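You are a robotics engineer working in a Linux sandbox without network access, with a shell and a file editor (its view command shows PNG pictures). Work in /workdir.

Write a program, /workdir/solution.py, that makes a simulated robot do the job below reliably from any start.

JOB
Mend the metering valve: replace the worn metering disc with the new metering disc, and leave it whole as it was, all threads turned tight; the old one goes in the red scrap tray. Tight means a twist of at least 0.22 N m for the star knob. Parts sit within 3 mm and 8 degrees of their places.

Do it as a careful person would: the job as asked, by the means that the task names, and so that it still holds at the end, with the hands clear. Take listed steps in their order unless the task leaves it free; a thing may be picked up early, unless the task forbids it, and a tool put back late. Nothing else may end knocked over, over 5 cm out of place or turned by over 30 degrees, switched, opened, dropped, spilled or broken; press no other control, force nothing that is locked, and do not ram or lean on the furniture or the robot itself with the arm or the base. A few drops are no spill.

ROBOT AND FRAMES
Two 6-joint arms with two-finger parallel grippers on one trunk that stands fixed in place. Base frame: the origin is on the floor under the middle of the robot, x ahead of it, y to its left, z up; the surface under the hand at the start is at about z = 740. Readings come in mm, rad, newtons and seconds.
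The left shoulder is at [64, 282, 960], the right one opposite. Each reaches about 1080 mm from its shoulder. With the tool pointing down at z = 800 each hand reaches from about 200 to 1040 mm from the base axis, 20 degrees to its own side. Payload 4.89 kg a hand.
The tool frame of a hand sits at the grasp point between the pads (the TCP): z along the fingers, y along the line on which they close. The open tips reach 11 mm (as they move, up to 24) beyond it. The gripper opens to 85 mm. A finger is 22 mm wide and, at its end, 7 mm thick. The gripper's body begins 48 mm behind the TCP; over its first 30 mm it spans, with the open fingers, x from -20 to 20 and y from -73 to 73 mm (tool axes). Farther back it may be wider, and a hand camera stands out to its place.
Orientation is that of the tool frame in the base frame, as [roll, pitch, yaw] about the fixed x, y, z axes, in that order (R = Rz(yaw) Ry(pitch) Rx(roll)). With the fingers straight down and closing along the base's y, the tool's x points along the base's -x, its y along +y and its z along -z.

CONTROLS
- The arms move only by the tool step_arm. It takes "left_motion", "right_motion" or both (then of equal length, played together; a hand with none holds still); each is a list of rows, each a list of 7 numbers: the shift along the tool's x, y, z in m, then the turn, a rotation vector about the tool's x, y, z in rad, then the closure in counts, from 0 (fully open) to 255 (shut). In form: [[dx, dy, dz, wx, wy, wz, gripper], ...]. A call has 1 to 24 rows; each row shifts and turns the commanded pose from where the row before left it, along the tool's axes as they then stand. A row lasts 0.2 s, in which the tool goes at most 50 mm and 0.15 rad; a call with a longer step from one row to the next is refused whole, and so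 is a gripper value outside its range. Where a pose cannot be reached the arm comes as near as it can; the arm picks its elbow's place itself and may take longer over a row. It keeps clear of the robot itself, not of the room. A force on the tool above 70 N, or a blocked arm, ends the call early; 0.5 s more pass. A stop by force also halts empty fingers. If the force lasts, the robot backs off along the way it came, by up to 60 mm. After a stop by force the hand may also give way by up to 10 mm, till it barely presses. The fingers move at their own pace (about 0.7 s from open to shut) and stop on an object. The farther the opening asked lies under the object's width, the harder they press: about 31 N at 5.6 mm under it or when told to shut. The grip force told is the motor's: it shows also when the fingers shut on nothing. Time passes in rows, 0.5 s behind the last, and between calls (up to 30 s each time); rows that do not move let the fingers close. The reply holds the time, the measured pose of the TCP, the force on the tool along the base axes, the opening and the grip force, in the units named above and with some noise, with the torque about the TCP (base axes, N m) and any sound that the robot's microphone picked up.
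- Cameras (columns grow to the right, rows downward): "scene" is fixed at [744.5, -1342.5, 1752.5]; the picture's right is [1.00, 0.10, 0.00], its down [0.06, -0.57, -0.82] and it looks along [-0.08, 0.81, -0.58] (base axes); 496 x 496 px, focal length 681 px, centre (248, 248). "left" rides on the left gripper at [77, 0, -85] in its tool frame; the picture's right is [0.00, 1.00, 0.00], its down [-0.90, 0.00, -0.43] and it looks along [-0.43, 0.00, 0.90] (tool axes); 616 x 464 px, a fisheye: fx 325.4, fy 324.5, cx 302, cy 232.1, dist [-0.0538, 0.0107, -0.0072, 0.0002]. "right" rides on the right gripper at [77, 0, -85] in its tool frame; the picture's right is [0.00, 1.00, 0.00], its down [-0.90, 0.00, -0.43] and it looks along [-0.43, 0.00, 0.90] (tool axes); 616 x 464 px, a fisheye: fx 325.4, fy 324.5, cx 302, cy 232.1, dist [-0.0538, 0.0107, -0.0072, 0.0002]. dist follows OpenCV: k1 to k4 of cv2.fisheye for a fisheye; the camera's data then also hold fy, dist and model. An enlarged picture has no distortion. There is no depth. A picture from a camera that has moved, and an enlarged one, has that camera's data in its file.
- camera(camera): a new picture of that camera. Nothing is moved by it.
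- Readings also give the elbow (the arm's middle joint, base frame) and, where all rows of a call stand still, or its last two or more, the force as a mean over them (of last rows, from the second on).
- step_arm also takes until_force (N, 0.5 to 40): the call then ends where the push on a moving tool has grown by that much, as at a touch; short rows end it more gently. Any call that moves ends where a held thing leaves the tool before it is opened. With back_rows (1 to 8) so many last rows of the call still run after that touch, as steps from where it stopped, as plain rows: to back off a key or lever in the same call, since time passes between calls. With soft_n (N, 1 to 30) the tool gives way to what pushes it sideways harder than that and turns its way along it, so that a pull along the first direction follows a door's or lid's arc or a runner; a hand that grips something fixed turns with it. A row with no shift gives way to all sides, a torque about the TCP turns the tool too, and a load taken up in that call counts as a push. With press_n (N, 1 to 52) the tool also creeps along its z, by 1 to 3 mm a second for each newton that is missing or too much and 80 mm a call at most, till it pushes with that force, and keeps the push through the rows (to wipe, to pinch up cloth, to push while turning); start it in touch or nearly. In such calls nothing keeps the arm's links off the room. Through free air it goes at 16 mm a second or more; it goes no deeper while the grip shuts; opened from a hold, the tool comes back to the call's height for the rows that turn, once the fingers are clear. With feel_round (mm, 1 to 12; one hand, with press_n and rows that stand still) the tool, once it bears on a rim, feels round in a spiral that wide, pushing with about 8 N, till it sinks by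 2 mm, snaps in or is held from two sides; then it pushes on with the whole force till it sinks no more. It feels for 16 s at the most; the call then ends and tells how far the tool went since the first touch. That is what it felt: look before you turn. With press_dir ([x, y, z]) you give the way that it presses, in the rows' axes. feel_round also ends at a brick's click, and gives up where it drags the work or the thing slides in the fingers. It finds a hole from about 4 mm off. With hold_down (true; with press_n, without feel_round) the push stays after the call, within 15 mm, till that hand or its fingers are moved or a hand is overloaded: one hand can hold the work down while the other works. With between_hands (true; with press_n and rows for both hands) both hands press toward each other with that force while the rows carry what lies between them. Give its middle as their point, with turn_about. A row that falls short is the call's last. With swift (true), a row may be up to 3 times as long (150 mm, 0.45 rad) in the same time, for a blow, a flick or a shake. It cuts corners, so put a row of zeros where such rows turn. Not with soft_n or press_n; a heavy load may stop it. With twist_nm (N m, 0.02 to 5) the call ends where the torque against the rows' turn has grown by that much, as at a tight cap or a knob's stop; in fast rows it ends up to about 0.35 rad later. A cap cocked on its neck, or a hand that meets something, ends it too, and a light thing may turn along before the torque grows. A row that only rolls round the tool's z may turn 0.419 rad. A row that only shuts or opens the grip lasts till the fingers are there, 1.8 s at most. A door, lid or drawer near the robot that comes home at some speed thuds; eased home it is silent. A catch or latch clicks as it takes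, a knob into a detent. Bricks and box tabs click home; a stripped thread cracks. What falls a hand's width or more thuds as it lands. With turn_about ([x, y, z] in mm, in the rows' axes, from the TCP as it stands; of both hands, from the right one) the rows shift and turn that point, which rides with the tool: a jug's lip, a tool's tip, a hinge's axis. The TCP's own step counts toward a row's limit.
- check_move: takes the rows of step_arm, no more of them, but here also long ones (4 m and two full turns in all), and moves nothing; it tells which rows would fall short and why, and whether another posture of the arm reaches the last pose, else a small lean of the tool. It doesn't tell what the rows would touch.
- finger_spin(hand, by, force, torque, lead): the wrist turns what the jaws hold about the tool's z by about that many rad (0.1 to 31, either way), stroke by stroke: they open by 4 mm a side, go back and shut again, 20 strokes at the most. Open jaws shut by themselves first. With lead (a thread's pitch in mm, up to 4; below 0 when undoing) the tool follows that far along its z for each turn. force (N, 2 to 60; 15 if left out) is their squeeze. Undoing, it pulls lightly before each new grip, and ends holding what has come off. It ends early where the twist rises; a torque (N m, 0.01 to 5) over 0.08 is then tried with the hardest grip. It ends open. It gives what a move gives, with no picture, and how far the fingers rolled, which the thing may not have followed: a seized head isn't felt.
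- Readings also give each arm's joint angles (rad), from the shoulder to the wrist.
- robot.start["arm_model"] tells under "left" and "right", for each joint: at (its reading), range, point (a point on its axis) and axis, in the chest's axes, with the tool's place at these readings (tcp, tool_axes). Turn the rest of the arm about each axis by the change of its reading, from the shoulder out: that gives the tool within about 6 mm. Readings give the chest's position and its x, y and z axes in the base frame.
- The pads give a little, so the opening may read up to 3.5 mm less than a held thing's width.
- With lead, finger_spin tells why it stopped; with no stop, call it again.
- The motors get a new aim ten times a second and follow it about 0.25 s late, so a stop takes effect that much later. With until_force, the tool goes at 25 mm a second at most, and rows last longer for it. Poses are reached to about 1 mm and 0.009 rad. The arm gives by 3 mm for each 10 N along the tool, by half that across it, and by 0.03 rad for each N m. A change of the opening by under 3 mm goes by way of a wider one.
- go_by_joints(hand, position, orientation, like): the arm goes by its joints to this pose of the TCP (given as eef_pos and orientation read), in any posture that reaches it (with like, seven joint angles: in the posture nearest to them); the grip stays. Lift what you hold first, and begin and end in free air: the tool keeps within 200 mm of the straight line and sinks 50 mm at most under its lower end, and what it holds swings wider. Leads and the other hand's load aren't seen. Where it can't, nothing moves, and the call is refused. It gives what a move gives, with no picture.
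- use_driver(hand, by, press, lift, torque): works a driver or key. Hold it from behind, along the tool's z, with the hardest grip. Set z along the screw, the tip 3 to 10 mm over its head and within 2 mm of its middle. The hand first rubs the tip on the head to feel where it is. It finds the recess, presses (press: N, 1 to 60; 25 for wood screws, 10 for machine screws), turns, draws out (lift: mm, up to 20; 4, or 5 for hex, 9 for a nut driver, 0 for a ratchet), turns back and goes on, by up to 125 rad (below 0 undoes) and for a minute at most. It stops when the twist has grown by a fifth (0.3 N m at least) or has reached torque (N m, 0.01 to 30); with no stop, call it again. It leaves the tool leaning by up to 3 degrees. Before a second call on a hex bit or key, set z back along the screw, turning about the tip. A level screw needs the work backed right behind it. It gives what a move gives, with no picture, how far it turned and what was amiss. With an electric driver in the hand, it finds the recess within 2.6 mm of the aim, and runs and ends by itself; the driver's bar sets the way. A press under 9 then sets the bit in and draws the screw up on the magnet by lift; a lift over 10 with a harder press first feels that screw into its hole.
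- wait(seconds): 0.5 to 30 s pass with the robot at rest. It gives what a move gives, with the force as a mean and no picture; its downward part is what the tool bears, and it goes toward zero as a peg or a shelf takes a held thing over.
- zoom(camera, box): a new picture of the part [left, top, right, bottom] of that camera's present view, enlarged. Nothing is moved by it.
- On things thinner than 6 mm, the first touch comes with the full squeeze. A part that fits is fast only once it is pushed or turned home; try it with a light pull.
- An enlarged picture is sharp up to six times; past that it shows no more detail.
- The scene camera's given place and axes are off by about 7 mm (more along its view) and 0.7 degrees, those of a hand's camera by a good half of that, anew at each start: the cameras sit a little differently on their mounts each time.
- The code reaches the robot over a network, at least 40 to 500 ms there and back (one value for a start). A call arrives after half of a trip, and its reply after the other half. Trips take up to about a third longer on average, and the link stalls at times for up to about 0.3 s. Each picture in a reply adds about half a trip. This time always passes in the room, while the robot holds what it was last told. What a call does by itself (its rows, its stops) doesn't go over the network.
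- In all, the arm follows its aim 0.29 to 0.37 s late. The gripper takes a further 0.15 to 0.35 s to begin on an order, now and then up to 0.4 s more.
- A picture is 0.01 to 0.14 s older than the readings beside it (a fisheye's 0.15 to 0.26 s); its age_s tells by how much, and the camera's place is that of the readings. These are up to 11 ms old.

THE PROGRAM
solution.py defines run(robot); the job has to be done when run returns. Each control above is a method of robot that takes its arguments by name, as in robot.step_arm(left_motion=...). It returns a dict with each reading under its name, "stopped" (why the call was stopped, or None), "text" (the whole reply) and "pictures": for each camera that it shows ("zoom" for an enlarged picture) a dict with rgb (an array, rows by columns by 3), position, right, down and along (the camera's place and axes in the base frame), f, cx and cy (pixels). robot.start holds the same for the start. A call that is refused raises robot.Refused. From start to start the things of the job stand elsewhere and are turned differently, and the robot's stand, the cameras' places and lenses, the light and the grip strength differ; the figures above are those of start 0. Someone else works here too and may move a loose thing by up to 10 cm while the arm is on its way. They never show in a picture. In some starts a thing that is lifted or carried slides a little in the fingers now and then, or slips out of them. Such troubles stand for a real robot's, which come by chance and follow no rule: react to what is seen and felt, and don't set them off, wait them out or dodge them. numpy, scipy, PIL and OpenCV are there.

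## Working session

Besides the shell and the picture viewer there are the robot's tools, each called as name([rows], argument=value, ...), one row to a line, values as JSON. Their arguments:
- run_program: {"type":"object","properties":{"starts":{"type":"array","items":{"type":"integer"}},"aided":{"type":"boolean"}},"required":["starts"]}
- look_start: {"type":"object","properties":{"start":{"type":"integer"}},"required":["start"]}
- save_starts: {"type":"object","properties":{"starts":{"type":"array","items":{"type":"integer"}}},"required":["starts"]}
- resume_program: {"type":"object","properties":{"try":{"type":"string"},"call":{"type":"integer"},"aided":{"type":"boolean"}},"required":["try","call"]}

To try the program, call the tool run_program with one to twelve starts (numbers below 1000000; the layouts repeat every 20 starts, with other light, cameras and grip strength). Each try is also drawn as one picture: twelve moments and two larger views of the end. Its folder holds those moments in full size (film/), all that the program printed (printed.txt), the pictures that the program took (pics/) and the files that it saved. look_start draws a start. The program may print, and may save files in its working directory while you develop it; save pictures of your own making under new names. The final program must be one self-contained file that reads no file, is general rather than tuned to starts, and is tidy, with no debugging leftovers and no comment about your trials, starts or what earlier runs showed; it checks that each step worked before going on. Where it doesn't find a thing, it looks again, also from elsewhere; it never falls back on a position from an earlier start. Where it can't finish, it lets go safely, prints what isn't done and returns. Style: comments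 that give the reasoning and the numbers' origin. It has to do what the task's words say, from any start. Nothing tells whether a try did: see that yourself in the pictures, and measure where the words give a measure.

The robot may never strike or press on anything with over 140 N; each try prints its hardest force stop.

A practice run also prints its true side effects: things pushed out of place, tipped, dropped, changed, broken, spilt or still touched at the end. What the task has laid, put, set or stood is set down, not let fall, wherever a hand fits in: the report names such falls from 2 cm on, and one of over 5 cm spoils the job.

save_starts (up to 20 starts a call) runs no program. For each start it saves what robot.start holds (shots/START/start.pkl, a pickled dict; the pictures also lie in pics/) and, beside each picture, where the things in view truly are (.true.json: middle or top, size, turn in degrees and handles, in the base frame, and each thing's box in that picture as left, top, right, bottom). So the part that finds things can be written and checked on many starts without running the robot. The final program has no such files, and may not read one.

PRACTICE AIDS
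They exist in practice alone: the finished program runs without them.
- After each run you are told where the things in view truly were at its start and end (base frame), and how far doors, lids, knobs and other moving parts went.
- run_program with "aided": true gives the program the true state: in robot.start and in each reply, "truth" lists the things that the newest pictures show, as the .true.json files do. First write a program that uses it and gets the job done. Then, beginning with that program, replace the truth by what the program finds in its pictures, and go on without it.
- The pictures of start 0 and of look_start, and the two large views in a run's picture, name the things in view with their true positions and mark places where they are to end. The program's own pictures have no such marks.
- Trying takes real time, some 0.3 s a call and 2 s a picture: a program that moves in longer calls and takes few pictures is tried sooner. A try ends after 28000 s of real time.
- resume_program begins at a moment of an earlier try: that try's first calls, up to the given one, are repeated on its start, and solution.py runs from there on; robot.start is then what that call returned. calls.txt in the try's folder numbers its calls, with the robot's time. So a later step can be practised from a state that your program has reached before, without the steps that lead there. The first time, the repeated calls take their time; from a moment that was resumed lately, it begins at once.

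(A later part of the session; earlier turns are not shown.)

```bash
cd /workdir && cat dev/p1_shapes.py dev/p3_hand.py
```

```text
"""Replace the worn metering disc of a metering valve and close the valve again.

Each thing is known by its shape and found by laying its edges over a hand camera's pictures.
Each step is one loop: look where the part is, stop if it is where it belongs, else grip it and
take it there. So a part that was moved, slid in the fingers or fell is simply found anew.
Lengths are in mm and angles in rad; a pose is a 4x4 matrix, in the base frame unless said.
"""
import functools
import itertools
from collections import namedtuple

import cv2
import numpy as np
from numpy.linalg import inv, norm
from scipy import ndimage
from scipy.optimize import least_squares
from scipy.spatial import ConvexHull
from scipy.spatial.transform import Rotation

UP = np.array([0.0, 0.0, 1.0])
DEG = np.pi / 180
TURN = 2 * np.pi


class Mishap(Exception):
    """A step went wrong in a way that a new look and a new attempt may mend."""


class Slip(Mishap):
    """The held part has left the fingers."""


class OutOfReach(Mishap):
    """This arm has no clear way to the pose that is needed."""


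class Unfinished(Exception):
    """The job cannot go on."""


# ---------------------------------------------------------------------------------------- poses

def pose(position=(0, 0, 0), turn=(0, 0, 0)):
    frame = np.eye(4)
    frame[:3, :3] = Rotation.from_rotvec(turn).as_matrix()
    frame[:3, 3] = position
    return frame


FLIP = pose(turn=(0, np.pi, 0))  # the tool with its fingers down, closing along y


def standing(position, yaw):
    return pose(position, UP * yaw)


def fingers_down(position, yaw, lean=0.0):
    """A tool pose; a lean above zero tips the fingers away from the hand camera's side."""
    return standing(position, yaw) @ FLIP @ pose(turn=(0, -lean, 0))


def placed(frame, points):
    return np.asarray(points, float) @ frame[:3, :3].T + frame[:3, 3]


def raised(frame, by):
    return pose(UP * by) @ frame


def turn_of(frame):
    return Rotation.from_matrix(frame[:3, :3]).as_rotvec()


def yaw_of(frame):
    return np.arctan2(frame[1, 0], frame[0, 0])


def tilt_of(frame):
    return np.arccos(np.clip(frame[2, 2], -1, 1))


def wrapped(angle, period=TURN):
    return (angle + period / 2) % period - period / 2


def swing_and_yaw(tool):
    """A tool's attitude as a turn about the vertical, followed by a swing out of it."""
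    swing = np.cross(tool[:3, 2], UP) / np.sinc(tilt_of(tool @ FLIP) / np.pi)
    return swing, yaw_of(pose(turn=-swing) @ tool @ FLIP)


def span(half, step):
    return step * np.arange(-round(half / step), round(half / step) + 1)


def grid(*axes):
    return np.stack(np.meshgrid(*axes, indexing='ij'), -1).reshape(-1, len(axes)).astype(float)


# --------------------------------------------------------------------------------------- shapes

def ring(radius, z, centre=(0, 0), count=None):
    """A level circle as rows of point and direction."""
    count = count or int(np.clip(2 * radius, 8, 48))
    angle = np.arange(count) * TURN / count
    cos, sin, zero = np.cos(angle), np.sin(angle), np.zeros(count)
    return np.column_stack([centre[0] + radius * cos, centre[1] + radius * sin, zero + z,
                            -sin, cos, zero])


def line(start, end, spacing):
    """A straight edge as rows of point and direction."""
    way = np.subtract(end, start)
    count = max(2, round(norm(way) / spacing))
    points = start + np.outer((np.arange(count) + 0.5) / count, way)
    return np.hstack([points, np.tile(way / norm(way), (count, 1))])


def outline(corners, spacing):
    corners = np.asarray(corners, float)
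    return np.vstack([line(a, b, spacing) for a, b in zip(corners, np.roll(corners, 1, 0))])


def oblong(xs, ys, z):
    return [(xs[0], ys[0], z), (xs[1], ys[0], z), (xs[1], ys[1], z), (xs[0], ys[1], z)]


class Solid:
    """A convex body: its faces' planes, and points on its skin at about the given spacing."""

    def __init__(self, corners, spacing=5):
        corners = np.asarray(corners, float)
        self.corners = corners
        self.planes = np.unique(ConvexHull(corners).equations.round(6), axis=0)
        low, high = corners.min(0), corners.max(0)
        points = grid(*[np.linspace(a, b, int((b - a) / spacing) + 2) for a, b in zip(low, high)])
        gap = self.gap(points)
        self.skin = np.vstack([corners, points[(gap < 0.01) & (gap > -spacing / 2)]])
        self.middle, self.radius = (low + high) / 2, norm(high - low) / 2

    def gap(self, points):
        """Distance of the points (a little less off an edge); below zero inside."""
        return (points @ self.planes[:, :3].T + self.planes[:, 3]).max(-1)

    def hides(self, points, eye):
        """Whether it stands between eye and points; shrunk by 0.2 so its own edges show."""
        near = points @ self.planes[:, :3].T + self.planes[:, 3] + 0.2
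        far = self.planes[:, :3] @ eye + self.planes[:, 3] + 0.2
        crossing = near / np.where(near == far, 1e-9, near - far)
        enters = np.where(near > far, crossing, 0).max(1)
        leaves = np.where(near <= far, crossing, 1).min(1)
        return np.maximum(enters, 0) < np.minimum(leaves, 1)


def block(xs, ys, zs, spacing=5):
    return Solid(grid(xs, ys, zs), spacing)


def turned(profile, centre=(0, 0)):
    """A round body from the (radius, z) corners of its profile."""
    return Solid(np.vstack([ring(radius, z, centre)[:, :3] for radius, z in profile]))


# Colours as ratios, so that the light's strength drops out. The blue has b/r 1.5 to 3, the brown
# g/b about 1.7, the red r/g 1.6 and more; a camera's cast changes these by about a twentieth.
def blue(r, g, b):
    return b > 1.35 * r


def brown(r, g, b):
    return (g > 1.2 * b) & (r > g)


def red(r, g, b):
    return (r > 1.4 * g) & (g < 1.3 * b)


def colourless(r, g, b):
    return np.maximum(r, b) < 1.3 * np.minimum(r, b) + 8


# Where to grip: the point between the pads, the width there, and the step in which the pads'
# line may be turned about the part's axis. Only a part's first grip fits into the valve.
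Grip = namedtuple('Grip', 'centre width step')


class Thing:
    """A shape in its own frame: the origin under its axis, z up.

    rings: edges that stay the same as it spins; marks: the others, which repeat after period;
    shade: +1 or -1 if it is lighter or darker than the table; seat: its height in the valve.
    """

    def __init__(self, name, solids, rings=(), marks=(), period=TURN, colour=colourless, shade=0,
                 grips=(), seat=None):
        self.name, self.solids, self.period = name, solids, period
        self.colour, self.shade, self.grips, self.seat = colour, shade, grips, seat
        self.rings = np.vstack([np.empty((0, 6)), *rings])
        self.edges = np.vstack([self.rings, *marks])
        self.skin = np.vstack([solid.skin for solid in solids])
        self.core = solids[0].middle + 0.75 * (solids[0].skin - solids[0].middle)
        self.height = self.skin[:, 2].max()
        self.middle = UP * self.height / 2
        self.radius = norm(self.skin[:, :2], axis=1).max()


# All sizes below were measured on enlarged pictures from several sides, to about 0.3 mm.
# The valve's x axis points from the stud to the guide pin, away from its label.
STUD_TOP = 95
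PITCH = 1.25       # of the stud's M8 thread
THREAD_START = 84.5  # height of the knob's foot where it meets the thread: six turns over its seat

VALVE = Thing(
    'valve',
    [block((-60, 65), (-74.5, 74.5), (0, 10), 10), turned([(42, 10), (42, 50)]),
     turned([(5, 50), (4, STUD_TOP)]), turned([(3, 10), (3, 66)], (50, 0)),
     block((-8, 8), (-70, -40), (10, 36))],
    rings=[ring(41.2, 52), ring(32, 52), ring(3, STUD_TOP)],
    marks=[outline(oblong((-59.5, 64.3), (-74, 74), 10), 5),
           outline(oblong((-58.2, -46), (-50, 50), 10), 4), ring(2, 66, (50, 0)),
           *[ring(4.6, 11, screw) for screw in grid((-47.7, 53.3), (-63, 63))]],
    colour=blue)

COVER_PLATE = [(42, 0.5), (42, 6), (41.2, 6.8)]
COVER_BOSS = [(22, 6.8), (22, 24), (21, 25)]
PRONGS = [(-8.8, -3.9), (3.9, 8.8)]
COVER = Thing(
    'valve cover',
    [turned(COVER_PLATE), turned(COVER_BOSS), turned([(7, 6.8), (7, 20)], (-32, 0)),
     *[block((41, 57), ys, (0, 6.8)) for ys in PRONGS]],
    rings=[*[ring(*corner) for corner in COVER_PLATE + COVER_BOSS], ring(5.3, 25), ring(5.3, 0.5)],
    marks=[ring(7, 20, (-32, 0), 20),
           *[outline(oblong((42, 57), ys, z), 2.5) for ys in PRONGS for z in (0, 6.8)]],
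    colour=blue, seat=52,
    grips=[Grip((0, 0, 16), 44, 15 * DEG), Grip((50, 0, 3.4), 17.6, np.pi)])


def star(z):
    """The knob's six points and the six notches between them."""
    return np.where(np.arange(12)[:, None] % 2, ring(16.1, z, count=12),
                    ring(20.1, z, count=12))[:, :3]


KNOB = Thing(
    'star knob',
    [turned([(17.4, 7), (17.4, 21)]), turned([(13, 0), (13, 7)]),
     *[Solid(np.vstack([star(z)[[k - 1, k, k + 1]] for z in (7, 21)])) for k in range(0, 12, 2)]],
    rings=[ring(4.4, 21, count=12), ring(4.4, 0, count=12), ring(13, 0)],
    marks=[outline(star(21), 2), outline(star(7), 2)],
    period=60 * DEG, shade=-1, seat=77, grips=[Grip((0, 0, 14), 39, 30 * DEG)])

# The valve as it stands at first; the knob may point any way, so only its round edges count.
CLOSED_VALVE = Thing(
    'valve',
    VALVE.solids + [Solid(solid.corners + UP * part.seat)
                    for part in (COVER, KNOB) for solid in part.solids[:3]],
    marks=[VALVE.edges, COVER.edges + [0, 0, COVER.seat, 0, 0, 0],
           KNOB.rings + [0, 0, KNOB.seat, 0, 0, 0]],
    colour=blue)

DISC_FLANGE = [(29.2, 0), (30, 0.8), (30, 13.2), (29.2, 14)]
DISC_HUB = [(14, 14), (14, 31), (13, 32)]


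def disc(name, **looks):
    return Thing(
        name, [turned(DISC_FLANGE), turned(DISC_HUB)],
        rings=[*[ring(*corner) for corner in DISC_FLANGE + DISC_HUB], ring(5.3, 32), ring(5.3, 0)],
        marks=[ring(3.5, 14.3, pocket[:2]) for pocket in ring(22.2, 0, count=8)],
        period=45 * DEG, seat=36,
        grips=[Grip((0, 0, 23), 28, 15 * DEG), Grip((0, 0, 7), 60, 15 * DEG)], **looks)


NEW = disc('new metering disc', shade=1)
WORN = disc('worn metering disc', colour=brown)

TRAY_FLOOR = 4
TRAY_INSIDE = np.array([52, 62])  # half of the inner width and length
TRAY = Thing(
    'scrap tray',
    [block((-55, 55), (-65, 65), (0, TRAY_FLOOR), 10),
     *[block((52 * side, 54.5 * side), (-64, 64), (0, 22), 10) for side in (-1, 1)],
     *[block((-54, 54), (62 * side, 64.5 * side), (0, 22), 10) for side in (-1, 1)]],
    marks=[outline(oblong((-52, 52), (-62, 62), 22), 6),
           outline(oblong((-54.5, 54.5), (-64.5, 64.5), 22), 6)],
    period=np.pi, colour=red)


def on_board(corners):
    """From (height on the board, sideways, 0) to the leaflet's frame: it leans back by 30 deg."""
    return placed(pose((0, 0, 4), (0, -60 * DEG, 0)), corners)


# Only an obstacle: an A3 board on a stand, found by its rim, its grid and its one dark square.
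LEAFLET = Thing(
    'leaflet',
    [Solid(np.vstack([on_board(oblong((0, 300), (-210, 210), 0)),
                      oblong((0, 190), (-210, 210), 0)]), 30)],
    marks=[outline(on_board(oblong(heights, sides, 0)), 12) for heights, sides in [
        ((0, 300), (-210, 210)), ((139, 268), (-200, 200)), ((8, 268), (-67, 67)),
        ((14, 117), (-196, -73))]],
    colour=None)


def tip_reach(opening):
    """How far the finger tips stand beyond the TCP: they swing on links of 57 mm."""
    return 24 - 57 + np.sqrt(57 ** 2 - ((opening - 12) / 2) ** 2)


@functools.lru_cache(None)
def gripper(opening):
    """Pads, finger links and body in the tool frame, with a little to spare behind the pads."""
    tip, half = tip_reach(opening), opening / 2
    solids = [block((-38, 38), (-45, 45), (-240, -62), 20)]
    for side in (-1, 1):
        def level(x, inner, outer, z):
            return oblong((-x, x), (side * inner, side * outer), z)
        solids += [
            Solid(level(11, half, half + 7.5, tip) + level(11, half, half + 17, tip - 38), 4),
            Solid(level(15, half, half + 27, tip - 36) + level(20, 10, half + 33, -78), 10)]
    return Thing('gripper', solids)


# The hand camera and the box opposite it; they take room but hide nothing.
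FITTINGS = np.vstack([block((40, 105), (-28, 28), (-130, -62), 15).skin,
                      block((-85, -38), (-35, 35), (-160, -75), 15).skin])


def without(scene, thing):
    """A scene is a dict from thing to pose. The valve in it also gives the table's height."""
    return {other: frame for other, frame in scene.items() if other is not thing}


def gaps(scene, points, limit=100):
    """Each point's distance from the nearest thing, up to limit; below zero inside."""
    least = np.full(len(points), float(limit))
    for thing, frame in scene.items():
        local = placed(inv(frame), points)
        for solid in thing.solids:
            near = norm(local - solid.middle, axis=1) < solid.radius + limit
            least[near] = np.minimum(least[near], solid.gap(local[near]))
    return least


def clearance(scene, points, limit=30):
    """The points' least distance from the things and the table, up to limit."""
    return min(gaps(scene, points, limit).min(), points[:, 2].min() - scene[VALVE][2, 3])


def in_sight(scene, points, eye):
    """Which points no thing hides from the eye."""
    seen = np.ones(len(points), bool)
    for thing, frame in scene.items():
        local, local_eye = placed(inv(frame), points), placed(inv(frame), eye)
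        for solid in thing.solids:
            seen[seen] = ~solid.hides(local[seen], local_eye)
    return seen


# --------------------------------------------------------------------------------------- moving

OPEN = 85  # the fingers' widest opening
MAX_ROWS = 24
STILL = [0] * 6

# A part in the fingers: its pose in the tool frame and the grip by which it was taken.
Hold = namedtuple('Hold', 'part pose grip')


def row_between(start, end):
    step = inv(start) @ end
    return [*step[:3, 3] / 1000, *turn_of(step)]


class Hand:
    """One arm with its gripper and camera."""

    def __init__(self, robot, side):
        self.robot, self.side = robot, side
        self.outward = 1 if side == 'left' else -1
        self.asked_opening = self.told_opening = OPEN
        self.hold = None
        self.read(robot.start)
        self.lens = robot.start['pictures'][side]
        self.camera = inv(self.pose) @ camera_pose(self.lens)
        self.mount = np.eye(4)  # from the camera's stated pose to its real one

    def read(self, reply):
        def reading(name):
            return np.array(reply[f'{self.side}_{name}'])

        self.pose = pose(reading('eef_pos'),
                         Rotation.from_euler('xyz', reading('orientation')).as_rotvec())
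        self.opening = float(reading('grip_width'))
        # Roll and twist count clockwise from above; the two arms' joints mirror each other.
        self.roll = -self.outward * reading('joint angles')[-1]
        self.twist = -reading('wrist_torque') @ self.pose[:3, 2]
        self.force = reading('mean force' if f'{self.side}_mean force' in reply else 'ft_force')

    @property
    def load(self):
        """The held part as a scene."""
        return {self.hold.part: self.pose @ self.hold.pose} if self.hold else {}

    def motion(self, rows):
        closure = round(255 * max(0, 1 - self.asked_opening / OPEN))
        return {f'{self.side}_motion': [[*map(float, row), closure] for row in rows]}

    def play(self, rows, **guard):
        """Run the rows; True if the guard (until_force or twist_nm) ended them. If another
        opening has been asked for, the fingers move first."""
        if self.asked_opening != self.told_opening:
            rows, self.told_opening = [STILL, *rows], self.asked_opening
        for first in range(0, len(rows), MAX_ROWS):
            reply = self.robot.step_arm(**self.motion(rows[first:first + MAX_ROWS]), **guard)
            self.read(reply)
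            stopped = reply['stopped']
            if self.hold and (self.opening < self.hold.grip.width / 2
                              or 'left the tool' in (stopped or '')):
                part, self.hold = self.hold.part, None
                raise Slip(f'the {part.name} slipped out of the fingers')
            if stopped and not guard:
                raise Mishap(f'the arm was stopped: {stopped}')
            if stopped:
                return True
        return False

    def pause(self):
        """Stand still, which also gives the force as a mean."""
        self.play([STILL] * 3)

    def shut(self):
        self.asked_opening = 0
        self.play([STILL])

    def follow(self, path, step=None, **guard):
        """Go straight from pose to pose, by step mm a row; slower with a part in the fingers."""
        step = step or (25 if self.hold else 45)
        rows = []
        for start, end in zip([self.pose, *path], path):
            leg = inv(start) @ end
            shift, turn = leg[:3, 3], turn_of(leg)
            count = int(max(norm(shift) / step, norm(turn) / 0.14)) + 1
            poses = [pose(share * shift, share * turn) for share in np.linspace(0, 1, count + 1)]
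            rows += map(row_between, poses, poses[1:])
        # A picture may be a quarter of a second old, so the arm is left to come to rest.
        return self.play(rows if guard else rows + [STILL] * 2, **guard)

    def feel(self, way, force, step=2):
        """Shift by way (base frame) until the push has grown by force; True if it has."""
        return self.follow([pose(way) @ self.pose], step, until_force=force)

    def turn(self, angle, advance, step=0.4, **guard):
        """Roll the wrist, clockwise from above, and go on along the tool meanwhile."""
        count = int(abs(angle) / step) + 1
        return self.play([[0, 0, advance / count / 1000, 0, 0, angle / count]] * count, **guard)

    def bearing(self, point):
        """The way the arm points to reach there, from its shoulder at (64, +-282)."""
        return np.arctan2(point[1] - 282 * self.outward, point[0] - 64)

    def line_to(self, goal):
        """Poses from here to goal. The wrist rolls less than half a turn either way from the
        arm's bearing, so it must take the way round that passes through that bearing."""
        ends = []
        for tool, roll in ((self.pose, self.roll), (goal, 0)):
            swing, yaw = swing_and_yaw(tool)
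            near = self.bearing(tool[:3, 3]) - roll
            ends.append([*tool[:3, 3], *swing, near + wrapped(yaw - near)])
        change = np.subtract(*ends)
        count = min(int(max(norm(change[:3]) / 22, norm(change[3:]) / 0.27)) + 2, MAX_ROWS - 4)
        return [pose(x[:3], x[3:6]) @ pose(turn=UP * x[6]) @ FLIP for x in np.linspace(*ends, count)]

    def reaches(self, path):
        rows = map(row_between, [self.pose, *path], path)
        return 'fall short' not in self.robot.check_move(**self.motion(rows))['text']

    def clearance(self, scene, tool, opening):
        """How far the hand at that pose, and the two wrist joints above it, are from the scene."""
        points = placed(tool, np.vstack([gripper(round(opening)).skin, FITTINGS]))
        # The joints are about 130 mm thick; the second lies back and outward from the first.
        wrist = placed(tool, (0, 0, -242))
        joints = placed(standing(wrist, self.bearing(wrist)), [(0, 0, 0), (-100, 127 * self.outward, 0)])
        return min(clearance(scene, points), clearance(scene, joints, 100) - 65)

    def aimed_at(self, target, distance, yaw, lean):
        """The tool pose that has the target in the middle of the picture."""
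        tool = fingers_down((0, 0, 0), yaw, lean)
        return pose(target - placed(tool @ self.camera, (0, 0, distance))) @ tool

    def look(self, target=None, radius=None):
        """A view of all, or an enlarged one of that radius round the target."""
        if target is None:
            return View(self.robot.camera(camera=self.side)['pictures'][self.side], self)
        camera = self.pose @ self.camera @ self.mount
        half = min(self.lens['f'] * radius / norm(target - camera[:3, 3]), 220)
        size = np.array(np.shape(self.lens['rgb'])[1::-1])
        middle = np.clip(project(self.lens, camera, target), half, size - half)
        box = [int(edge) for edge in (*(middle - half), *(middle + half))]
        return View(self.robot.zoom(camera=self.side, box=box)['pictures']['zoom'], self)
```

```bash
cd /workdir && cat dev/p2_vision.py
```

```text
# --------------------------------------------------------------------------------------- seeing

DIRECTIONS = 12  # an edge is only matched with one that runs the same way within about 20 degrees


def camera_pose(picture):
    frame = pose(picture['position'])
    frame[:3, :3] = np.column_stack([picture['right'], picture['down'], picture['along']])
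    return frame


def project(picture, camera, points):
    """Pixels of points, for a fisheye picture or an enlarged one."""
    x, y, z = np.moveaxis(placed(inv(camera), points), -1, 0)
    if picture.get('model') == 'fisheye':
        off_axis = np.hypot(x, y) + 1e-9
        angle = np.minimum(np.arctan2(off_axis, z), 1.4)  # the polynomial folds back beyond
        scale = angle * np.polyval([*picture['dist'][::-1], 1], angle ** 2) / off_axis
    else:
        scale = 1 / np.maximum(z, 1)
    return np.stack([picture['cx'] + picture['f'] * scale * x,
                     picture['cy'] + picture.get('fy', picture['f']) * scale * y], -1)


def find_edges(rgb):
    """Edge points to a fraction of a pixel, and the angles of their normals."""
    # The square root evens out contrast between light and shade.
    image = cv2.GaussianBlur(np.sqrt(rgb.astype(np.float32) + 10), (0, 0), 1.0)
    dx, dy = cv2.Sobel(image, -1, 1, 0, scale=1 / 8), cv2.Sobel(image, -1, 0, 1, scale=1 / 8)
    xx, yy, xy = (dx * dx).sum(2), (dy * dy).sum(2), (dx * dy).sum(2)
    angle = np.arctan2(2 * xy, xx - yy) / 2
    strength = np.sqrt((xx + yy + np.hypot(xx - yy, 2 * xy)) / 2)
    row, column = np.indices(strength.shape, np.float32)
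    cos, sin = np.cos(angle), np.sin(angle)
    ahead = cv2.remap(strength, column + cos, row + sin, cv2.INTER_LINEAR)
    behind = cv2.remap(strength, column - cos, row - sin, cv2.INTER_LINEAR)
    # Soft shadows stay under 0.2 and real outlines over 0.4; grain may ask for more.
    peak = (strength > ahead) & (strength >= behind)
    peak &= strength > max(0.28, 4 * np.median(strength))
    shift = (behind - ahead)[peak] / (ahead + behind - 2 * strength)[peak] / 2
    points = np.column_stack([column[peak] + shift * cos[peak], row[peak] + shift * sin[peak]])
    return points, angle[peak]


class View:
    """A hand camera's picture, with a table of the nearest edge for each pixel and direction."""

    def __init__(self, picture, hand):
        self.picture, self.hand = picture, hand
        self.rgb = np.asarray(picture['rgb'])
        self.size = np.array(self.rgb.shape[1::-1])
        self.fingers = {gripper(round(hand.opening)): hand.pose}
        self.edges, angles = find_edges(self.rgb)
        self.nearest = np.full((DIRECTIONS, *self.rgb.shape), -1e3, np.float32)[..., :2]
        for direction, table in enumerate(self.nearest):
            alike = abs(wrapped(angles - direction * np.pi / DIRECTIONS, np.pi)) < 20 * DEG
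            if alike.any():
                row, column = self.cells(self.edges[alike])
                table[row, column] = self.edges[alike]
                table[:] = table[tuple(ndimage.distance_transform_edt(
                    table[..., 0] < -999, return_distances=False, return_indices=True))]

    @property
    def camera(self):
        return camera_pose(self.picture) @ self.hand.mount

    def pixels(self, points):
        return project(self.picture, self.camera, points)

    def cells(self, pixels):
        column, row = np.moveaxis(np.clip(pixels.round().astype(int), 0, self.size - 1), -1, 0)
        return row, column

    def inside(self, pixels):
        return ((pixels > 3) & (pixels < self.size - 4)).all(-1)

    def colours(self, points):
        """Red, green and blue where the points appear."""
        return self.rgb[self.cells(self.pixels(points))].T.astype(np.float32)

    def shows(self, points, scene):
        """Which points lie in the picture with neither the fingers nor the scene in the way."""
        seen = self.inside(self.pixels(points))
        seen[seen] = in_sight({**scene, **self.fingers}, points[seen], self.camera[:3, 3])
        return seen

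    def seen_edges(self, edges, frame, scene):
        return edges[self.shows(placed(frame, edges[:, :3]), scene)]

    def match(self, edges, frame, shifts=0.0):
        """For each edge point: the nearest like edge, its distance in mm, and the normal in mm
        per pixel."""
        points = placed(frame, edges[:, :3]) + shifts
        pixels = self.pixels(points)
        along = self.pixels(points + edges[:, 3:] @ frame[:3, :3].T) - pixels
        angle = np.arctan2(along[..., 0], -along[..., 1])
        direction = (angle * DIRECTIONS / np.pi).round().astype(int) % DIRECTIONS
        found = self.nearest[(direction, *self.cells(pixels))]
        scale = norm(points - self.camera[:3, 3], axis=-1) / self.picture['f']
        # The first pixel is free: edge points are a pixel apart.
        miss = np.where(self.inside(pixels), np.maximum(norm(found - pixels, axis=-1) - 1, 0), 1e3)
        return found, miss * scale, np.stack([np.cos(angle), np.sin(angle)], -1) * scale[..., None]


def sweep(thing, frames, shifts, views, blur, edges=None):
    """Each frame at the shift where its edges fit best, best first.

    shifts: an array, or a function that gives one for a frame; blur: the miss that is forgiven.
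    """
    edges = thing.edges if edges is None else edges
    results = []
    for frame in frames:
        tried = shifts(frame) if callable(shifts) else shifts
        score = np.zeros(len(tried))
        for view in views:
            seen = view.seen_edges(edges, frame, {thing: frame})
            seen = seen[::len(seen) // 150 + 1]
            miss = view.match(seen, frame, tried[:, None])[1]
            score += np.exp(-(miss / blur) ** 2).sum(1) / (len(seen) + 5)
        results.append((score.max(), pose(tried[score.argmax()]) @ frame))
    return [frame for _, frame in sorted(results, key=lambda result: -result[0])]


# How far a fit may stray from its start, along and about the thing's own x, y and z.
ON_TABLE = np.array([10, 10, 0.3, 0.003, 0.003, 0.3])
ON_STUD = np.array([0.7, 0.7, 5, 0.02, 0.02, 0.3])
LEVEL = np.array([10, 10, 10, 0.01, 0.01, 0.3])
FREE = np.array([10, 10, 10, 0.2, 0.2, 0.3])

# A right fit scores 0.9 to 1 (0.65 to 0.9 for large things or from afar), a wrong one under 0.5.
Fit = namedtuple('Fit', 'score pose')
SURE, SEEN = 0.85, 0.55


def best(fits):
    return max(fits, key=lambda fit: fit.score)


def refine(thing, start, views, others, slack, widths=(3, 2, 1.5, 1, 0.7, 0.5, 0.5)):
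    """Pull the thing's edges onto those of the views, matching ever more narrowly."""
    def frame_at(change):
        return start @ pose(change[:3], change[3:])

    def errors(change):
        return np.concatenate([
            ((view.pixels(placed(frame_at(change), edges[:, :3])) - found) * normals).sum(1)
            for view, edges, found, normals in pairs])

    change = np.zeros(6)
    for width in widths:
        frame, pairs = frame_at(change), []
        for view in views:
            edges = view.seen_edges(thing.edges, frame, {**others, thing: frame})
            found, miss, normals = view.match(edges, frame)
            pairs.append((view, edges[miss < width], found[miss < width], normals[miss < width]))
        slope = np.column_stack([(errors(change + nudge) - errors(change)) / 1e-4
                                 for nudge in 1e-4 * np.eye(6)])
        for _ in range(4):
            error = errors(change)
            weighted = slope.T / (1 + (2.5 * error / width) ** 2)
            change -= np.linalg.solve(weighted @ slope + np.diag(1 / slack ** 2),
                                      weighted @ error + change / slack ** 2)
    return frame_at(change)


def agreement(thing, frame, views, others):
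    """0 to 1: the share of the thing's visible edges that the views show, less if its colour is
    wrong or hardly anything of it can be seen."""
    shares = []
    for view in views:
        edges = view.seen_edges(thing.edges, frame, {**others, thing: frame})
        share = (view.match(edges, frame)[1] < 0.8).sum() / max(len(edges), len(thing.edges) / 5)
        core = placed(frame, thing.core)
        core = core[view.shows(core, others)]
        if thing.colour and len(core) > 10:
            share *= min(1, 2.5 * thing.colour(*view.colours(core)).mean())
        shares.append(share)
    return np.mean(shares)


def best_fit(thing, frames, views, others, slack, resting=False):
    """The best of these starts after refining. A resting thing neither floats nor sinks in."""
    fits = []
    for frame in frames:
        frame = refine(thing, frame, views, others, slack)
        score = agreement(thing, frame, views, others)
        if resting:
            score /= 1 + (clearance(others, placed(frame, thing.skin)) / 6) ** 4
        fits.append(Fit(score, frame))
    return best(fits)


def spins(thing, frame, step):
    return [frame @ pose(turn=UP * angle) for angle in np.arange(0, thing.period - 1e-6, step)]


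def nudged(frames, half, step):
    return [frame @ pose(turn=UP * angle) for frame in frames for angle in span(half, step)]


def fit_standing(thing, foot, views, others, reach=32, slack=ON_TABLE):
    """The thing standing upright at the height of foot and within reach of it."""
    step = 4 / thing.radius  # moves the outermost edge by 4 mm
    frames = sweep(thing, spins(thing, pose(foot), 2 * step),
                   grid(span(reach, 4), span(reach, 4), [0]), views, 4)
    frames = sweep(thing, nudged(frames[:4], step, step / 2),
                   grid(span(4, 1), span(4, 1), [0]), views, 1.5)
    return best_fit(thing, frames[:3], views, others, slack)


def fit_on_stud(part, views, others):
    """The part anywhere between its seat and the stud's top."""
    heights = np.arange(-2, STUD_TOP - part.seat, 1.5)
    frames = sweep(part, spins(part, raised(others[VALVE], part.seat), 2 / part.radius),
                   grid([0], [0], heights), views, 1.5)
    return best_fit(part, frames[:4], views, others, ON_STUD)


def fit_lying(part, foot, views, others, reach):
    """The part in any attitude within reach of foot, on the table or on other things."""
    # The height of what it may lie on. Thin things such as the stud cannot carry it.
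    cell, levels = 5, np.arange(0, 80, 3)
    axis = span(reach + 70, cell)
    solid = gaps(others, foot + grid(axis, axis, levels), 0) < -1
    ground = (solid.reshape(len(axis), len(axis), -1) * (levels + 2)).max(2)
    ground = ndimage.grey_opening(ground, 3)
    shifts = grid(span(reach, cell), span(reach, cell))

    def lowered(frame):
        skin = placed(frame, part.skin[::5]) - foot
        cells = ((shifts[:, None] + skin[:, :2] - axis[0]) / cell).round().astype(int)
        return np.column_stack([shifts, (ground[cells[..., 0], cells[..., 1]] - skin[:, 2]).max(1)])

    # First the axis, from the round edges (for the knob: a circle between points and notches).
    rings = np.vstack([part.rings, *([ring(18, 7), ring(18, 21)] if part is KNOB else [])])
    frames = [standing(foot, yaw) @ pose(turn=(0, tilt, 0)) @ pose(-part.middle)
              for tilt in np.linspace(0, np.pi, 13)
              for yaw in np.linspace(0, TURN, 1 + round(23 * np.sin(tilt)), endpoint=False)]
    frames = sweep(part, frames, lowered, views, 3.5, rings)
    near = grid(*[span(3, 1.5)] * 3)
    frames = [sweep(part, spins(part, refine(part, frame, views, others, FREE, (5, 4, 3)),
                                4 / part.radius), near, views, 2)[0] for frame in frames[:12]]
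    return best_fit(part, frames, views, others, FREE, resting=True)


def fit_loose(thing, foot, views, others, reach=32):
    """The thing near foot. The likely poses are tried first, as they are much quicker to try."""
    fit = fit_standing(thing, foot, views, others, reach)
    if not thing.grips:
        return fit
    # Set free, the fit of a knob that lies on its back sinks into the table and is found out.
    fits = [best_fit(thing, [fit.pose], views, others, FREE, resting=True)]
    if norm(foot - others[VALVE][:3, 3]) < reach + 20:
        fits.append(fit_on_stud(thing, views, others))
    if best(fits).score < SURE:
        fits.append(fit_lying(thing, foot, views, others, reach))
    return best(fits)


def fit_valve(rough, view, mounted):
    """The valve as one view of a camera that is not yet calibrated shows it."""
    frames = sweep(VALVE, nudged([rough], 0.04, 0.04),
                   grid(span(20, 2), span(20, 2), span(12, 4)), [view], 2.5)
    frames = sweep(VALVE, nudged(frames[:1], 0.02, 0.01),
                   grid(span(2, 0.7), span(2, 0.7), span(4, 1.3)), [view], 1)
    others = {part: frames[0] @ inv(rough) @ frame for part, frame in mounted.items()}
    return best_fit(VALVE, frames[:2], [view], others, LEVEL)


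def fit_leaflet(view, others):
    """The leaflet, which stands somewhere behind the valve and faces the same way."""
    valve = others[VALVE]
    frames = sweep(LEAFLET, nudged([valve @ pose((200, 0, 0))], 36 * DEG, 3 * DEG),
                   grid(span(160, 10), span(260, 10), [0]) @ valve[:3, :3].T, [view], 9)
    frames = sweep(LEAFLET, nudged(frames[:4], 2 * DEG, DEG),
                   grid(span(9, 3), span(9, 3), [0]), [view], 3)
    return best_fit(LEAFLET, frames[:3], [view], others, LEVEL)


def fit_held(part, expected, tool, view, others):
    """The part in the fingers, where it may have slid between the pads and turned about them."""
    tips = tool @ pose((0, 0, 15))
    frames = [tips @ pose(turn=(0, angle, 0)) @ inv(tips) @ expected for angle in span(0.3, 0.06)]
    slides = grid(span(7.5, 1.5), span(1, 1), np.arange(-4.5, 15, 1.5)) @ tool[:3, :3].T
    frames = nudged(sweep(part, frames, slides, [view], 2)[:3], 0.5, 2 / part.radius)
    frames = sweep(part, frames, grid(*[span(2, 1)] * 3), [view], 1.2)
    return best_fit(part, [expected, *frames[:4]], [view], others, FREE * 0.3)


def colour_mask(thing, r, g, b, window):
    """1 where pixels may belong to the thing. Black and white are told from the grey table by
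    their brightness against the median over a window well wider than the thing."""
    mask = thing.colour(r, g, b)
    if thing.shade:
        ground = cv2.medianBlur(g.astype(np.uint8), min(window, 254) | 1) + 1.0
        mask &= g > 1.1 * ground if thing.shade > 0 else g < 0.7 * ground
    return mask.astype(np.float32)


def likely_spots(thing, view, centre, lookalikes):
    """Places on the table around centre where the view has a patch of the thing's colour and
    size, likeliest first. Things that look alike are left out."""
    cell, axis = 4, span(460, 4)
    places = centre + grid(axis, axis, [0])
    colours = view.colours(places + UP * 15).reshape(3, len(axis), -1)
    mask = colour_mask(thing, *colours, 160 // cell)
    mask *= view.shows(places + UP * 5, lookalikes).reshape(mask.shape)
    # A patch counts by how far it stands out from its surroundings; glare spreads wide.
    inner, outer = (ndimage.gaussian_filter(mask, share * thing.radius / cell)
                    for share in (0.5, 1.5))
    patch = inner - outer
    peaks = (patch == ndimage.maximum_filter(patch, int(2 * thing.radius / cell))) & (patch > 0.15)
    return places[peaks.ravel()][np.argsort(-patch[peaks])][:8]


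def calibration(views, fits):
    """The camera's offset on its mount, and the valve's pose, that make single fits agree.

    Each fit says where the valve appears in one view. The offset (some 4 mm and 0.4 degrees)
    turns with the hand and the valve does not, which tells the two apart. Also gives the
    remaining error in pixels.
    """
    points = VALVE.edges[::8, :3]
    seen = [view.pixels(placed(fit, points)) for view, fit in zip(views, fits)]
    first = standing(fits[0][:3, 3], yaw_of(fits[0]))

    def unpack(x):
        return pose(x[:3], x[3:6] / 100), first @ standing(x[6:9], x[9] / 100)

    def errors(x):
        mount, valve = unpack(x)
        return np.concatenate([
            project(view.picture, camera_pose(view.picture) @ mount, placed(valve, points)) - pixels
            for view, pixels in zip(views, seen)]).ravel()

    result = least_squares(errors, np.zeros(10))
    return (*unpack(result.x), np.sqrt(np.mean(result.fun ** 2)))
```

```bash
cd /workdir && sed -n 1,330p dev/p4_job.py
```

```text
# ------------------------------------------------------------------------------------------ job

TABLE = 740        # the table's height as the task gives it; the calibration measures it
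HIGH = 350         # over the table: clear of all that stands on it (the leaflet has 265)
MARGIN = 15        # kept from all things on the way
CARRY = 38         # a carried part's height over the table: it clears a 32 mm disc
SPARE_WIDTH = 14   # the fingers open this much wider than a part
APPROACH = 45      # the straight last stretch to a grip
STROKE = 150 * DEG  # the wrist's roll either way; it has 170, and 300 in all suits a hexagon
SNUG = 0.13        # N m: the knob has met its seat; while it runs it takes 0.04
TIGHT = 0.4        # N m: well over the 0.22 asked for, far under what an M8 thread bears
ATTEMPTS = 12

# Overviews: the point aimed at (in the valve's frame), the hand's yaw and its lean.
STATIONS = [((100, 0, 50), 0, 0.2), ((0, 140, 50), 0.8, -0.1), ((0, -140, 50), -0.8, -0.1),
            ((-120, 0, 50), 0, -0.3)]

# A way to do something: the pose to travel to, the pose to go on to by feel, the grip to open for.
Option = namedtuple('Option', 'goal end grip', defaults=(None, None))

# Turns of the hand to try, if the yaw that is wished for won't do.
ASIDE = np.array([0, 0.45, -0.45, 0.9, -0.9, 1.35, -1.35, 1.9, -1.9, 2.5, -2.5])


class Bench:
    """What is known of the table, and how a hand gets about over it and looks at it."""

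    def __init__(self, robot):
        self.hand, self.spare = Hand(robot, 'left'), Hand(robot, 'right')
        self.scene = {}       # thing -> pose, for all that is known and not in the hand
        self.last_seen = {}   # thing -> where on the table to look for it first
        self.overview = None

    @property
    def valve(self):
        return self.scene[VALVE]

    @property
    def table(self):
        return self.valve[2, 3] if self.scene else TABLE

    @property
    def heading(self):
        return yaw_of(self.valve)

    def foot_of(self, thing, frame):
        return np.append(placed(frame, thing.middle)[:2], self.table)

    def height_on_stud(self, frame):
        """How high a part sits on the stud; None if it is not on it."""
        x, y, z = placed(inv(self.valve), frame[:3, 3])
        return z if np.hypot(x, y) < 5 and z < STUD_TOP and tilt_of(frame) < 20 * DEG else None

    # Getting about.

    def route(self, goal):
        """The straight way to goal, lifted over whatever is in it."""
        hand = self.hand

        def is_free(tool):
            if hand.hold:
                skin = placed(tool @ hand.hold.pose, hand.hold.part.skin)
                if skin[:, 2].min() < self.table + CARRY or clearance(self.scene, skin) < MARGIN:
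                    return False
            return hand.clearance(self.scene, tool, max(hand.opening, hand.asked_opening)) > MARGIN

        stations = hand.line_to(goal)
        lifts = [next((lift for lift in range(0, HIGH, 8) if is_free(raised(tool, lift))), HIGH)
                 for tool in stations]
        # Each station rises as far as its neighbours do, so the legs between them are free too.
        return [*map(raised, stations, ndimage.maximum_filter1d(lifts, 3)), goal]

    def go(self, options, purpose):
        """Travel to the first option that is in reach, and give it."""
        hand = self.hand
        for option in itertools.islice(options, 100):
            path = self.route(option.goal)
            if hand.reaches(path + ([] if option.end is None else [option.end])):
                if option.grip:
                    hand.asked_opening = option.grip.width + SPARE_WIDTH
                hand.follow(path)
                if norm(hand.pose[:3, 3] - option.goal[:3, 3]) > 6:
                    raise OutOfReach(f'the arm fell short of the place to {purpose}')
                return option
        raise OutOfReach(f'the {hand.side} arm has no clear way to {purpose}')

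    def rise(self, hand):
        hand.follow([raised(hand.pose, max(0, self.table + HIGH - hand.pose[2, 3]))])

    def rest(self, hand):
        """Beside the shoulder, out of the other arm's way."""
        self.rise(hand)
        hand.follow(hand.line_to(fingers_down((400, 550 * hand.outward, self.table + HIGH), 0)))

    def face(self, target, distance, yaws, lean=0.0, sights=None, others=None):
        """Aim the camera at target from one of the yaws, so that others hide few of the sights.
        Where the arm lacks room or reach, it leans or backs away."""
        hand = self.hand

        def options():
            choices = grid(range(len(yaws)), (0, 0.25, -0.25, 0.5), (0, 70, 140), (0, 0.4, 0.8))
            for rank, tip, back, hidden in choices[np.argsort(abs(choices) @ [0.2, 1.5, 0.006, 5])]:
                tool = hand.aimed_at(target, distance + back, yaws[int(rank)], lean + tip)
                eye = (tool @ hand.camera)[:3, 3]
                if sights is not None and in_sight(others, sights, eye).mean() < 0.8 - hidden:
                    continue
                if hand.clearance(self.scene, tool, OPEN) > MARGIN + 5:
                    yield Option(tool)

        self.go(options(), 'look')

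    # Looking.

    def survey(self):
        """Find the valve, choose the arm for it, and find all else that is in the way."""
        valve = self.find_valve()
        self.scene = {VALVE: valve, **{part: raised(valve, part.seat) for part in (COVER, KNOB)}}
        # The arm that comes in from the valve's front has the leaflet behind its work.
        self.hand, self.spare = sorted((self.hand, self.spare), key=lambda hand: abs(
            wrapped(hand.bearing(valve[:3, 3]) - self.heading)))
        self.rest(self.spare)
        self.rise(self.hand)
        for station in STATIONS:
            if LEAFLET not in self.scene:
                self.overlook(*station)
        self.calibrate()
        self.scene[WORN] = raised(self.valve, WORN.seat)
        for thing in (TRAY, NEW):
            self.scene[thing] = self.search(thing)

    def find_valve(self):
        """Look from where the hands are, then from farther in and out."""
        for lookout in (None, (520, 170), (380, 330), (650, 380)):
            fits = []
            for hand in (self.hand, self.spare):
                if lookout:
                    self.rise(hand)
                    place = (lookout[0], lookout[1] * hand.outward, TABLE + HIGH + 30)
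                    hand.follow(hand.line_to(fingers_down(place, -0.5 * hand.outward)))
                below = np.append(hand.pose[:2, 3], TABLE)
                for spot in likely_spots(CLOSED_VALVE, hand.look(), below, {})[:2]:
                    view = hand.look(spot + UP * 30, 150)
                    fits.append(fit_standing(CLOSED_VALVE, spot, [view], {}, 56, LEVEL))
            if fits and best(fits).score > SEEN:
                return standing(best(fits).pose[:3, 3], yaw_of(best(fits).pose))
        raise Unfinished('the valve is nowhere to be seen')

    def calibrate(self):
        """Measure the valve's pose and the hand camera's offset from four sides."""
        hand, rough = self.hand, self.valve
        mounted = {part: frame for part, frame in without(self.scene, VALVE).items()
                   if self.height_on_stud(frame) is not None}
        target, views, fits = rough[:3, 3] + UP * 50, [], []
        # The first four suffice; the others stand in for any that fails.
        for yaw, lean, distance in [(0, -0.4, 300), (1.4, 0.15, 200), (-1.4, 0.15, 200), (0, 0, 200),
                                    (0.9, -0.2, 240), (-0.9, -0.2, 240), (0.4, 0.2, 240)]:
            self.face(target, distance, self.heading + yaw + ASIDE[:5] / 2, lean)
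            view = hand.look(target, 100)
            fit = fit_valve(rough, view, mounted)
            if fit.score > SEEN:
                views.append(view)
                fits.append(fit.pose)
            if len(fits) >= 4:
                mount, valve, error = calibration(views, fits)
                if error < 1.5:  # pixels; good fits leave half of one
                    hand.mount = mount
                    for thing in (VALVE, *mounted):
                        self.scene[thing] = valve @ inv(rough) @ self.scene[thing]
                    return
        raise Unfinished('the views of the valve do not agree')

    def overlook(self, aim, yaw, lean):
        """Take an overview from high up, and note where the leaflet stands."""
        self.face(placed(self.valve, aim), 400, self.heading + yaw + ASIDE, lean)
        self.overview = self.hand.look()
        fit = fit_leaflet(self.overview, without(self.scene, LEAFLET))
        if fit.score > SEEN:
            self.scene[LEAFLET] = fit.pose
        return self.overview

    def search(self, thing):
        """Find a thing whose place isn't known. The hand stays high and only enlarges."""
        centre = self.valve[:3, 3]
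        for station in STATIONS:
            view = self.overlook(*station)
            spots = sorted(likely_spots(thing, view, centre, self.scene),
                           key=lambda spot: -fit_standing(thing, spot, [view], self.scene).score)
            trials = [(spot, 32) for spot in spots[:3]]
            if thing in self.last_seen:
                # On the valve a part makes no patch of its own, so that place is tried anyway.
                trials = [*trials[:1], (self.last_seen[thing], 52), *trials[1:], (centre, 80)]
            for spot, reach in trials:
                close = self.hand.look(spot + UP * 20, thing.radius + reach + 10)
                fit = fit_loose(thing, spot, [close], self.scene, reach)
                if fit.score > SEEN:
                    return fit.pose
        raise Unfinished(f'the {thing.name} is nowhere to be seen')

    def find(self, thing):
        """Measure a thing's pose from close by and from two sides."""
        hand = self.hand
        if thing not in self.scene:
            self.scene[thing] = self.search(thing)
        guess, others = self.scene[thing], without(self.scene, thing)
        target, sights = placed(guess, thing.middle), placed(guess, thing.skin[::10])
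        sights = sights[sights[:, 2] >= target[2]]
        yaws, views = self.heading - 0.45 + ASIDE, []
        for _ in range(2):
            self.face(target, 190 + thing.radius, yaws, 0, sights, others)
            views.append(hand.look(target, thing.radius + 30))
            yaws = swing_and_yaw(hand.pose)[1] + ASIDE[3:]
        fit = fit_loose(thing, self.foot_of(thing, guess), views, others)
        if fit.score < SEEN:
            self.lose(thing)
        self.scene[thing] = fit.pose
        return fit.pose

    def lose(self, thing):
        self.last_seen[thing] = self.foot_of(thing, self.scene.pop(thing))
        raise Mishap(f'the {thing.name} is no longer where it was')

    def free_spots(self, part):
        """Places near the valve to lay a part aside, as (cost, place), cheapest first."""
        view, spots = self.overview, []
        for distance in (135, 160, 185):
            for local in ring(distance, 0, count=24)[:, :3]:
                spot, room = placed(self.valve, local), part.radius + 25
                # Bare table shows no edges: neither things nor its own rim.
                radius = view.picture['f'] * room / norm(spot - view.camera[:3, 3])
                clutter = (norm(view.edges - view.pixels(spot), axis=1) < radius).sum() / 30
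                unseen = 1 - view.shows(spot + ring(room, 1)[:, :3], self.scene).mean()
                gap = gaps(without(self.scene, VALVE), spot[None] + UP * 10, 150)[0]
                if gap > room:
                    crowding = max(0, room + 45 - gap) / 30
                    # Short ways are better, and the leaflet's side is the tighter one.
                    spots.append((clutter + 2 * unseen + crowding + distance / 100 + local[0] / 400,
                                  spot))
        return sorted(spots, key=lambda spot: spot[0])[:12]


class Job(Bench):
    """The handling of the parts."""

    def __init__(self, robot):
        super().__init__(robot)
        self.tight = False
        self.steps = [
            ('take the star knob off', KNOB, self.lies_aside, self.lay_aside),
            ('take the cover off', COVER, self.lies_aside, self.lay_aside),
            ('put the worn disc in the scrap tray', WORN, self.lies_in_tray, self.discard),
            ('put the new disc in', NEW, self.is_seated, self.put_on_stud),
            ('put the cover on', COVER, self.is_seated, self.put_on_stud),
            ('turn the star knob tight', KNOB, self.is_fast, self.fasten)]

    def work(self):
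        self.survey()
        while self.steps:
            self.bring(*self.steps[0][1:])
            self.steps.pop(0)

    def bring(self, part, has_arrived, put):
        for _ in range(ATTEMPTS):
            try:
                if has_arrived(part, self.find(part)):
                    return
                self.grip(part)
                put()
            except Mishap as mishap:
                print(f'{str(mishap).capitalize()}; looking again.')
                if isinstance(mishap, Slip):
                    self.last_seen[part] = np.append(self.hand.pose[:2, 3], self.table)
                self.get_clear()
                if isinstance(mishap, OutOfReach):
                    self.change_hands()
        raise Unfinished(f'{ATTEMPTS} attempts did not bring the {part.name} to its place')

    def get_clear(self):
        """After a mishap: set down what is still held, and back away."""
        hand = self.hand
        try:
            if hand.hold and self.height_on_stud(hand.load[hand.hold.part]) is None:
                try:
                    return self.lay_aside()
                except Slip:
                    raise
                except Mishap:
                    hand.feel(-UP * HIGH, 4)  # onto whatever is below
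        except Mishap as mishap:
            print(f'{str(mishap).capitalize()}.')
        self.let_go()

    def change_hands(self):
        self.rest(self.hand)
        self.hand, self.spare = self.spare, self.hand
        self.overlook(*STATIONS[0])
        self.calibrate()

    # Whether a part has arrived.

    def lies_aside(self, part, frame):
        gap = gaps(without(self.scene, part), placed(frame, part.skin)).min()
        return tilt_of(frame) < 5 * DEG and frame[2, 3] < self.table + 4 and gap > 20

    def lies_in_tray(self, part, frame):
        skin = placed(inv(self.find(TRAY)) @ frame, part.skin)
        return (abs(skin[:, :2]) < TRAY_INSIDE + 2).all() and skin[:, 2].min() < TRAY_FLOOR + 4

    def is_seated(self, part, frame):
        """Well within the task's 3 mm and 8 degrees. The knob may end at any angle."""
        height = self.height_on_stud(frame)
        askew = part is not KNOB and abs(wrapped(yaw_of(frame) - self.heading, part.period))
        return (height is not None and abs(height - part.seat) < 2.3
                and max(askew, tilt_of(frame)) < 5 * DEG)

    def is_fast(self, part, frame):
        return self.tight and self.is_seated(part, frame)

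    # Gripping and letting go.

    def grasps(self, part, frame):
        """The clear ways to grip the part, best first."""
        choices = []
        for grip in part.grips:
            for spin, lean in grid(np.arange(0, TURN - 1e-6, grip.step), span(140 * DEG, 10 * DEG)):
                tool = frame @ pose(grip.centre) @ fingers_down((0, 0, 0), spin, lean)
                swing, yaw = swing_and_yaw(tool)
                if tilt_of(tool @ FLIP) < 56 * DEG:
                    # A fallen part is gripped half way to its axis, so that the wrist can right
```

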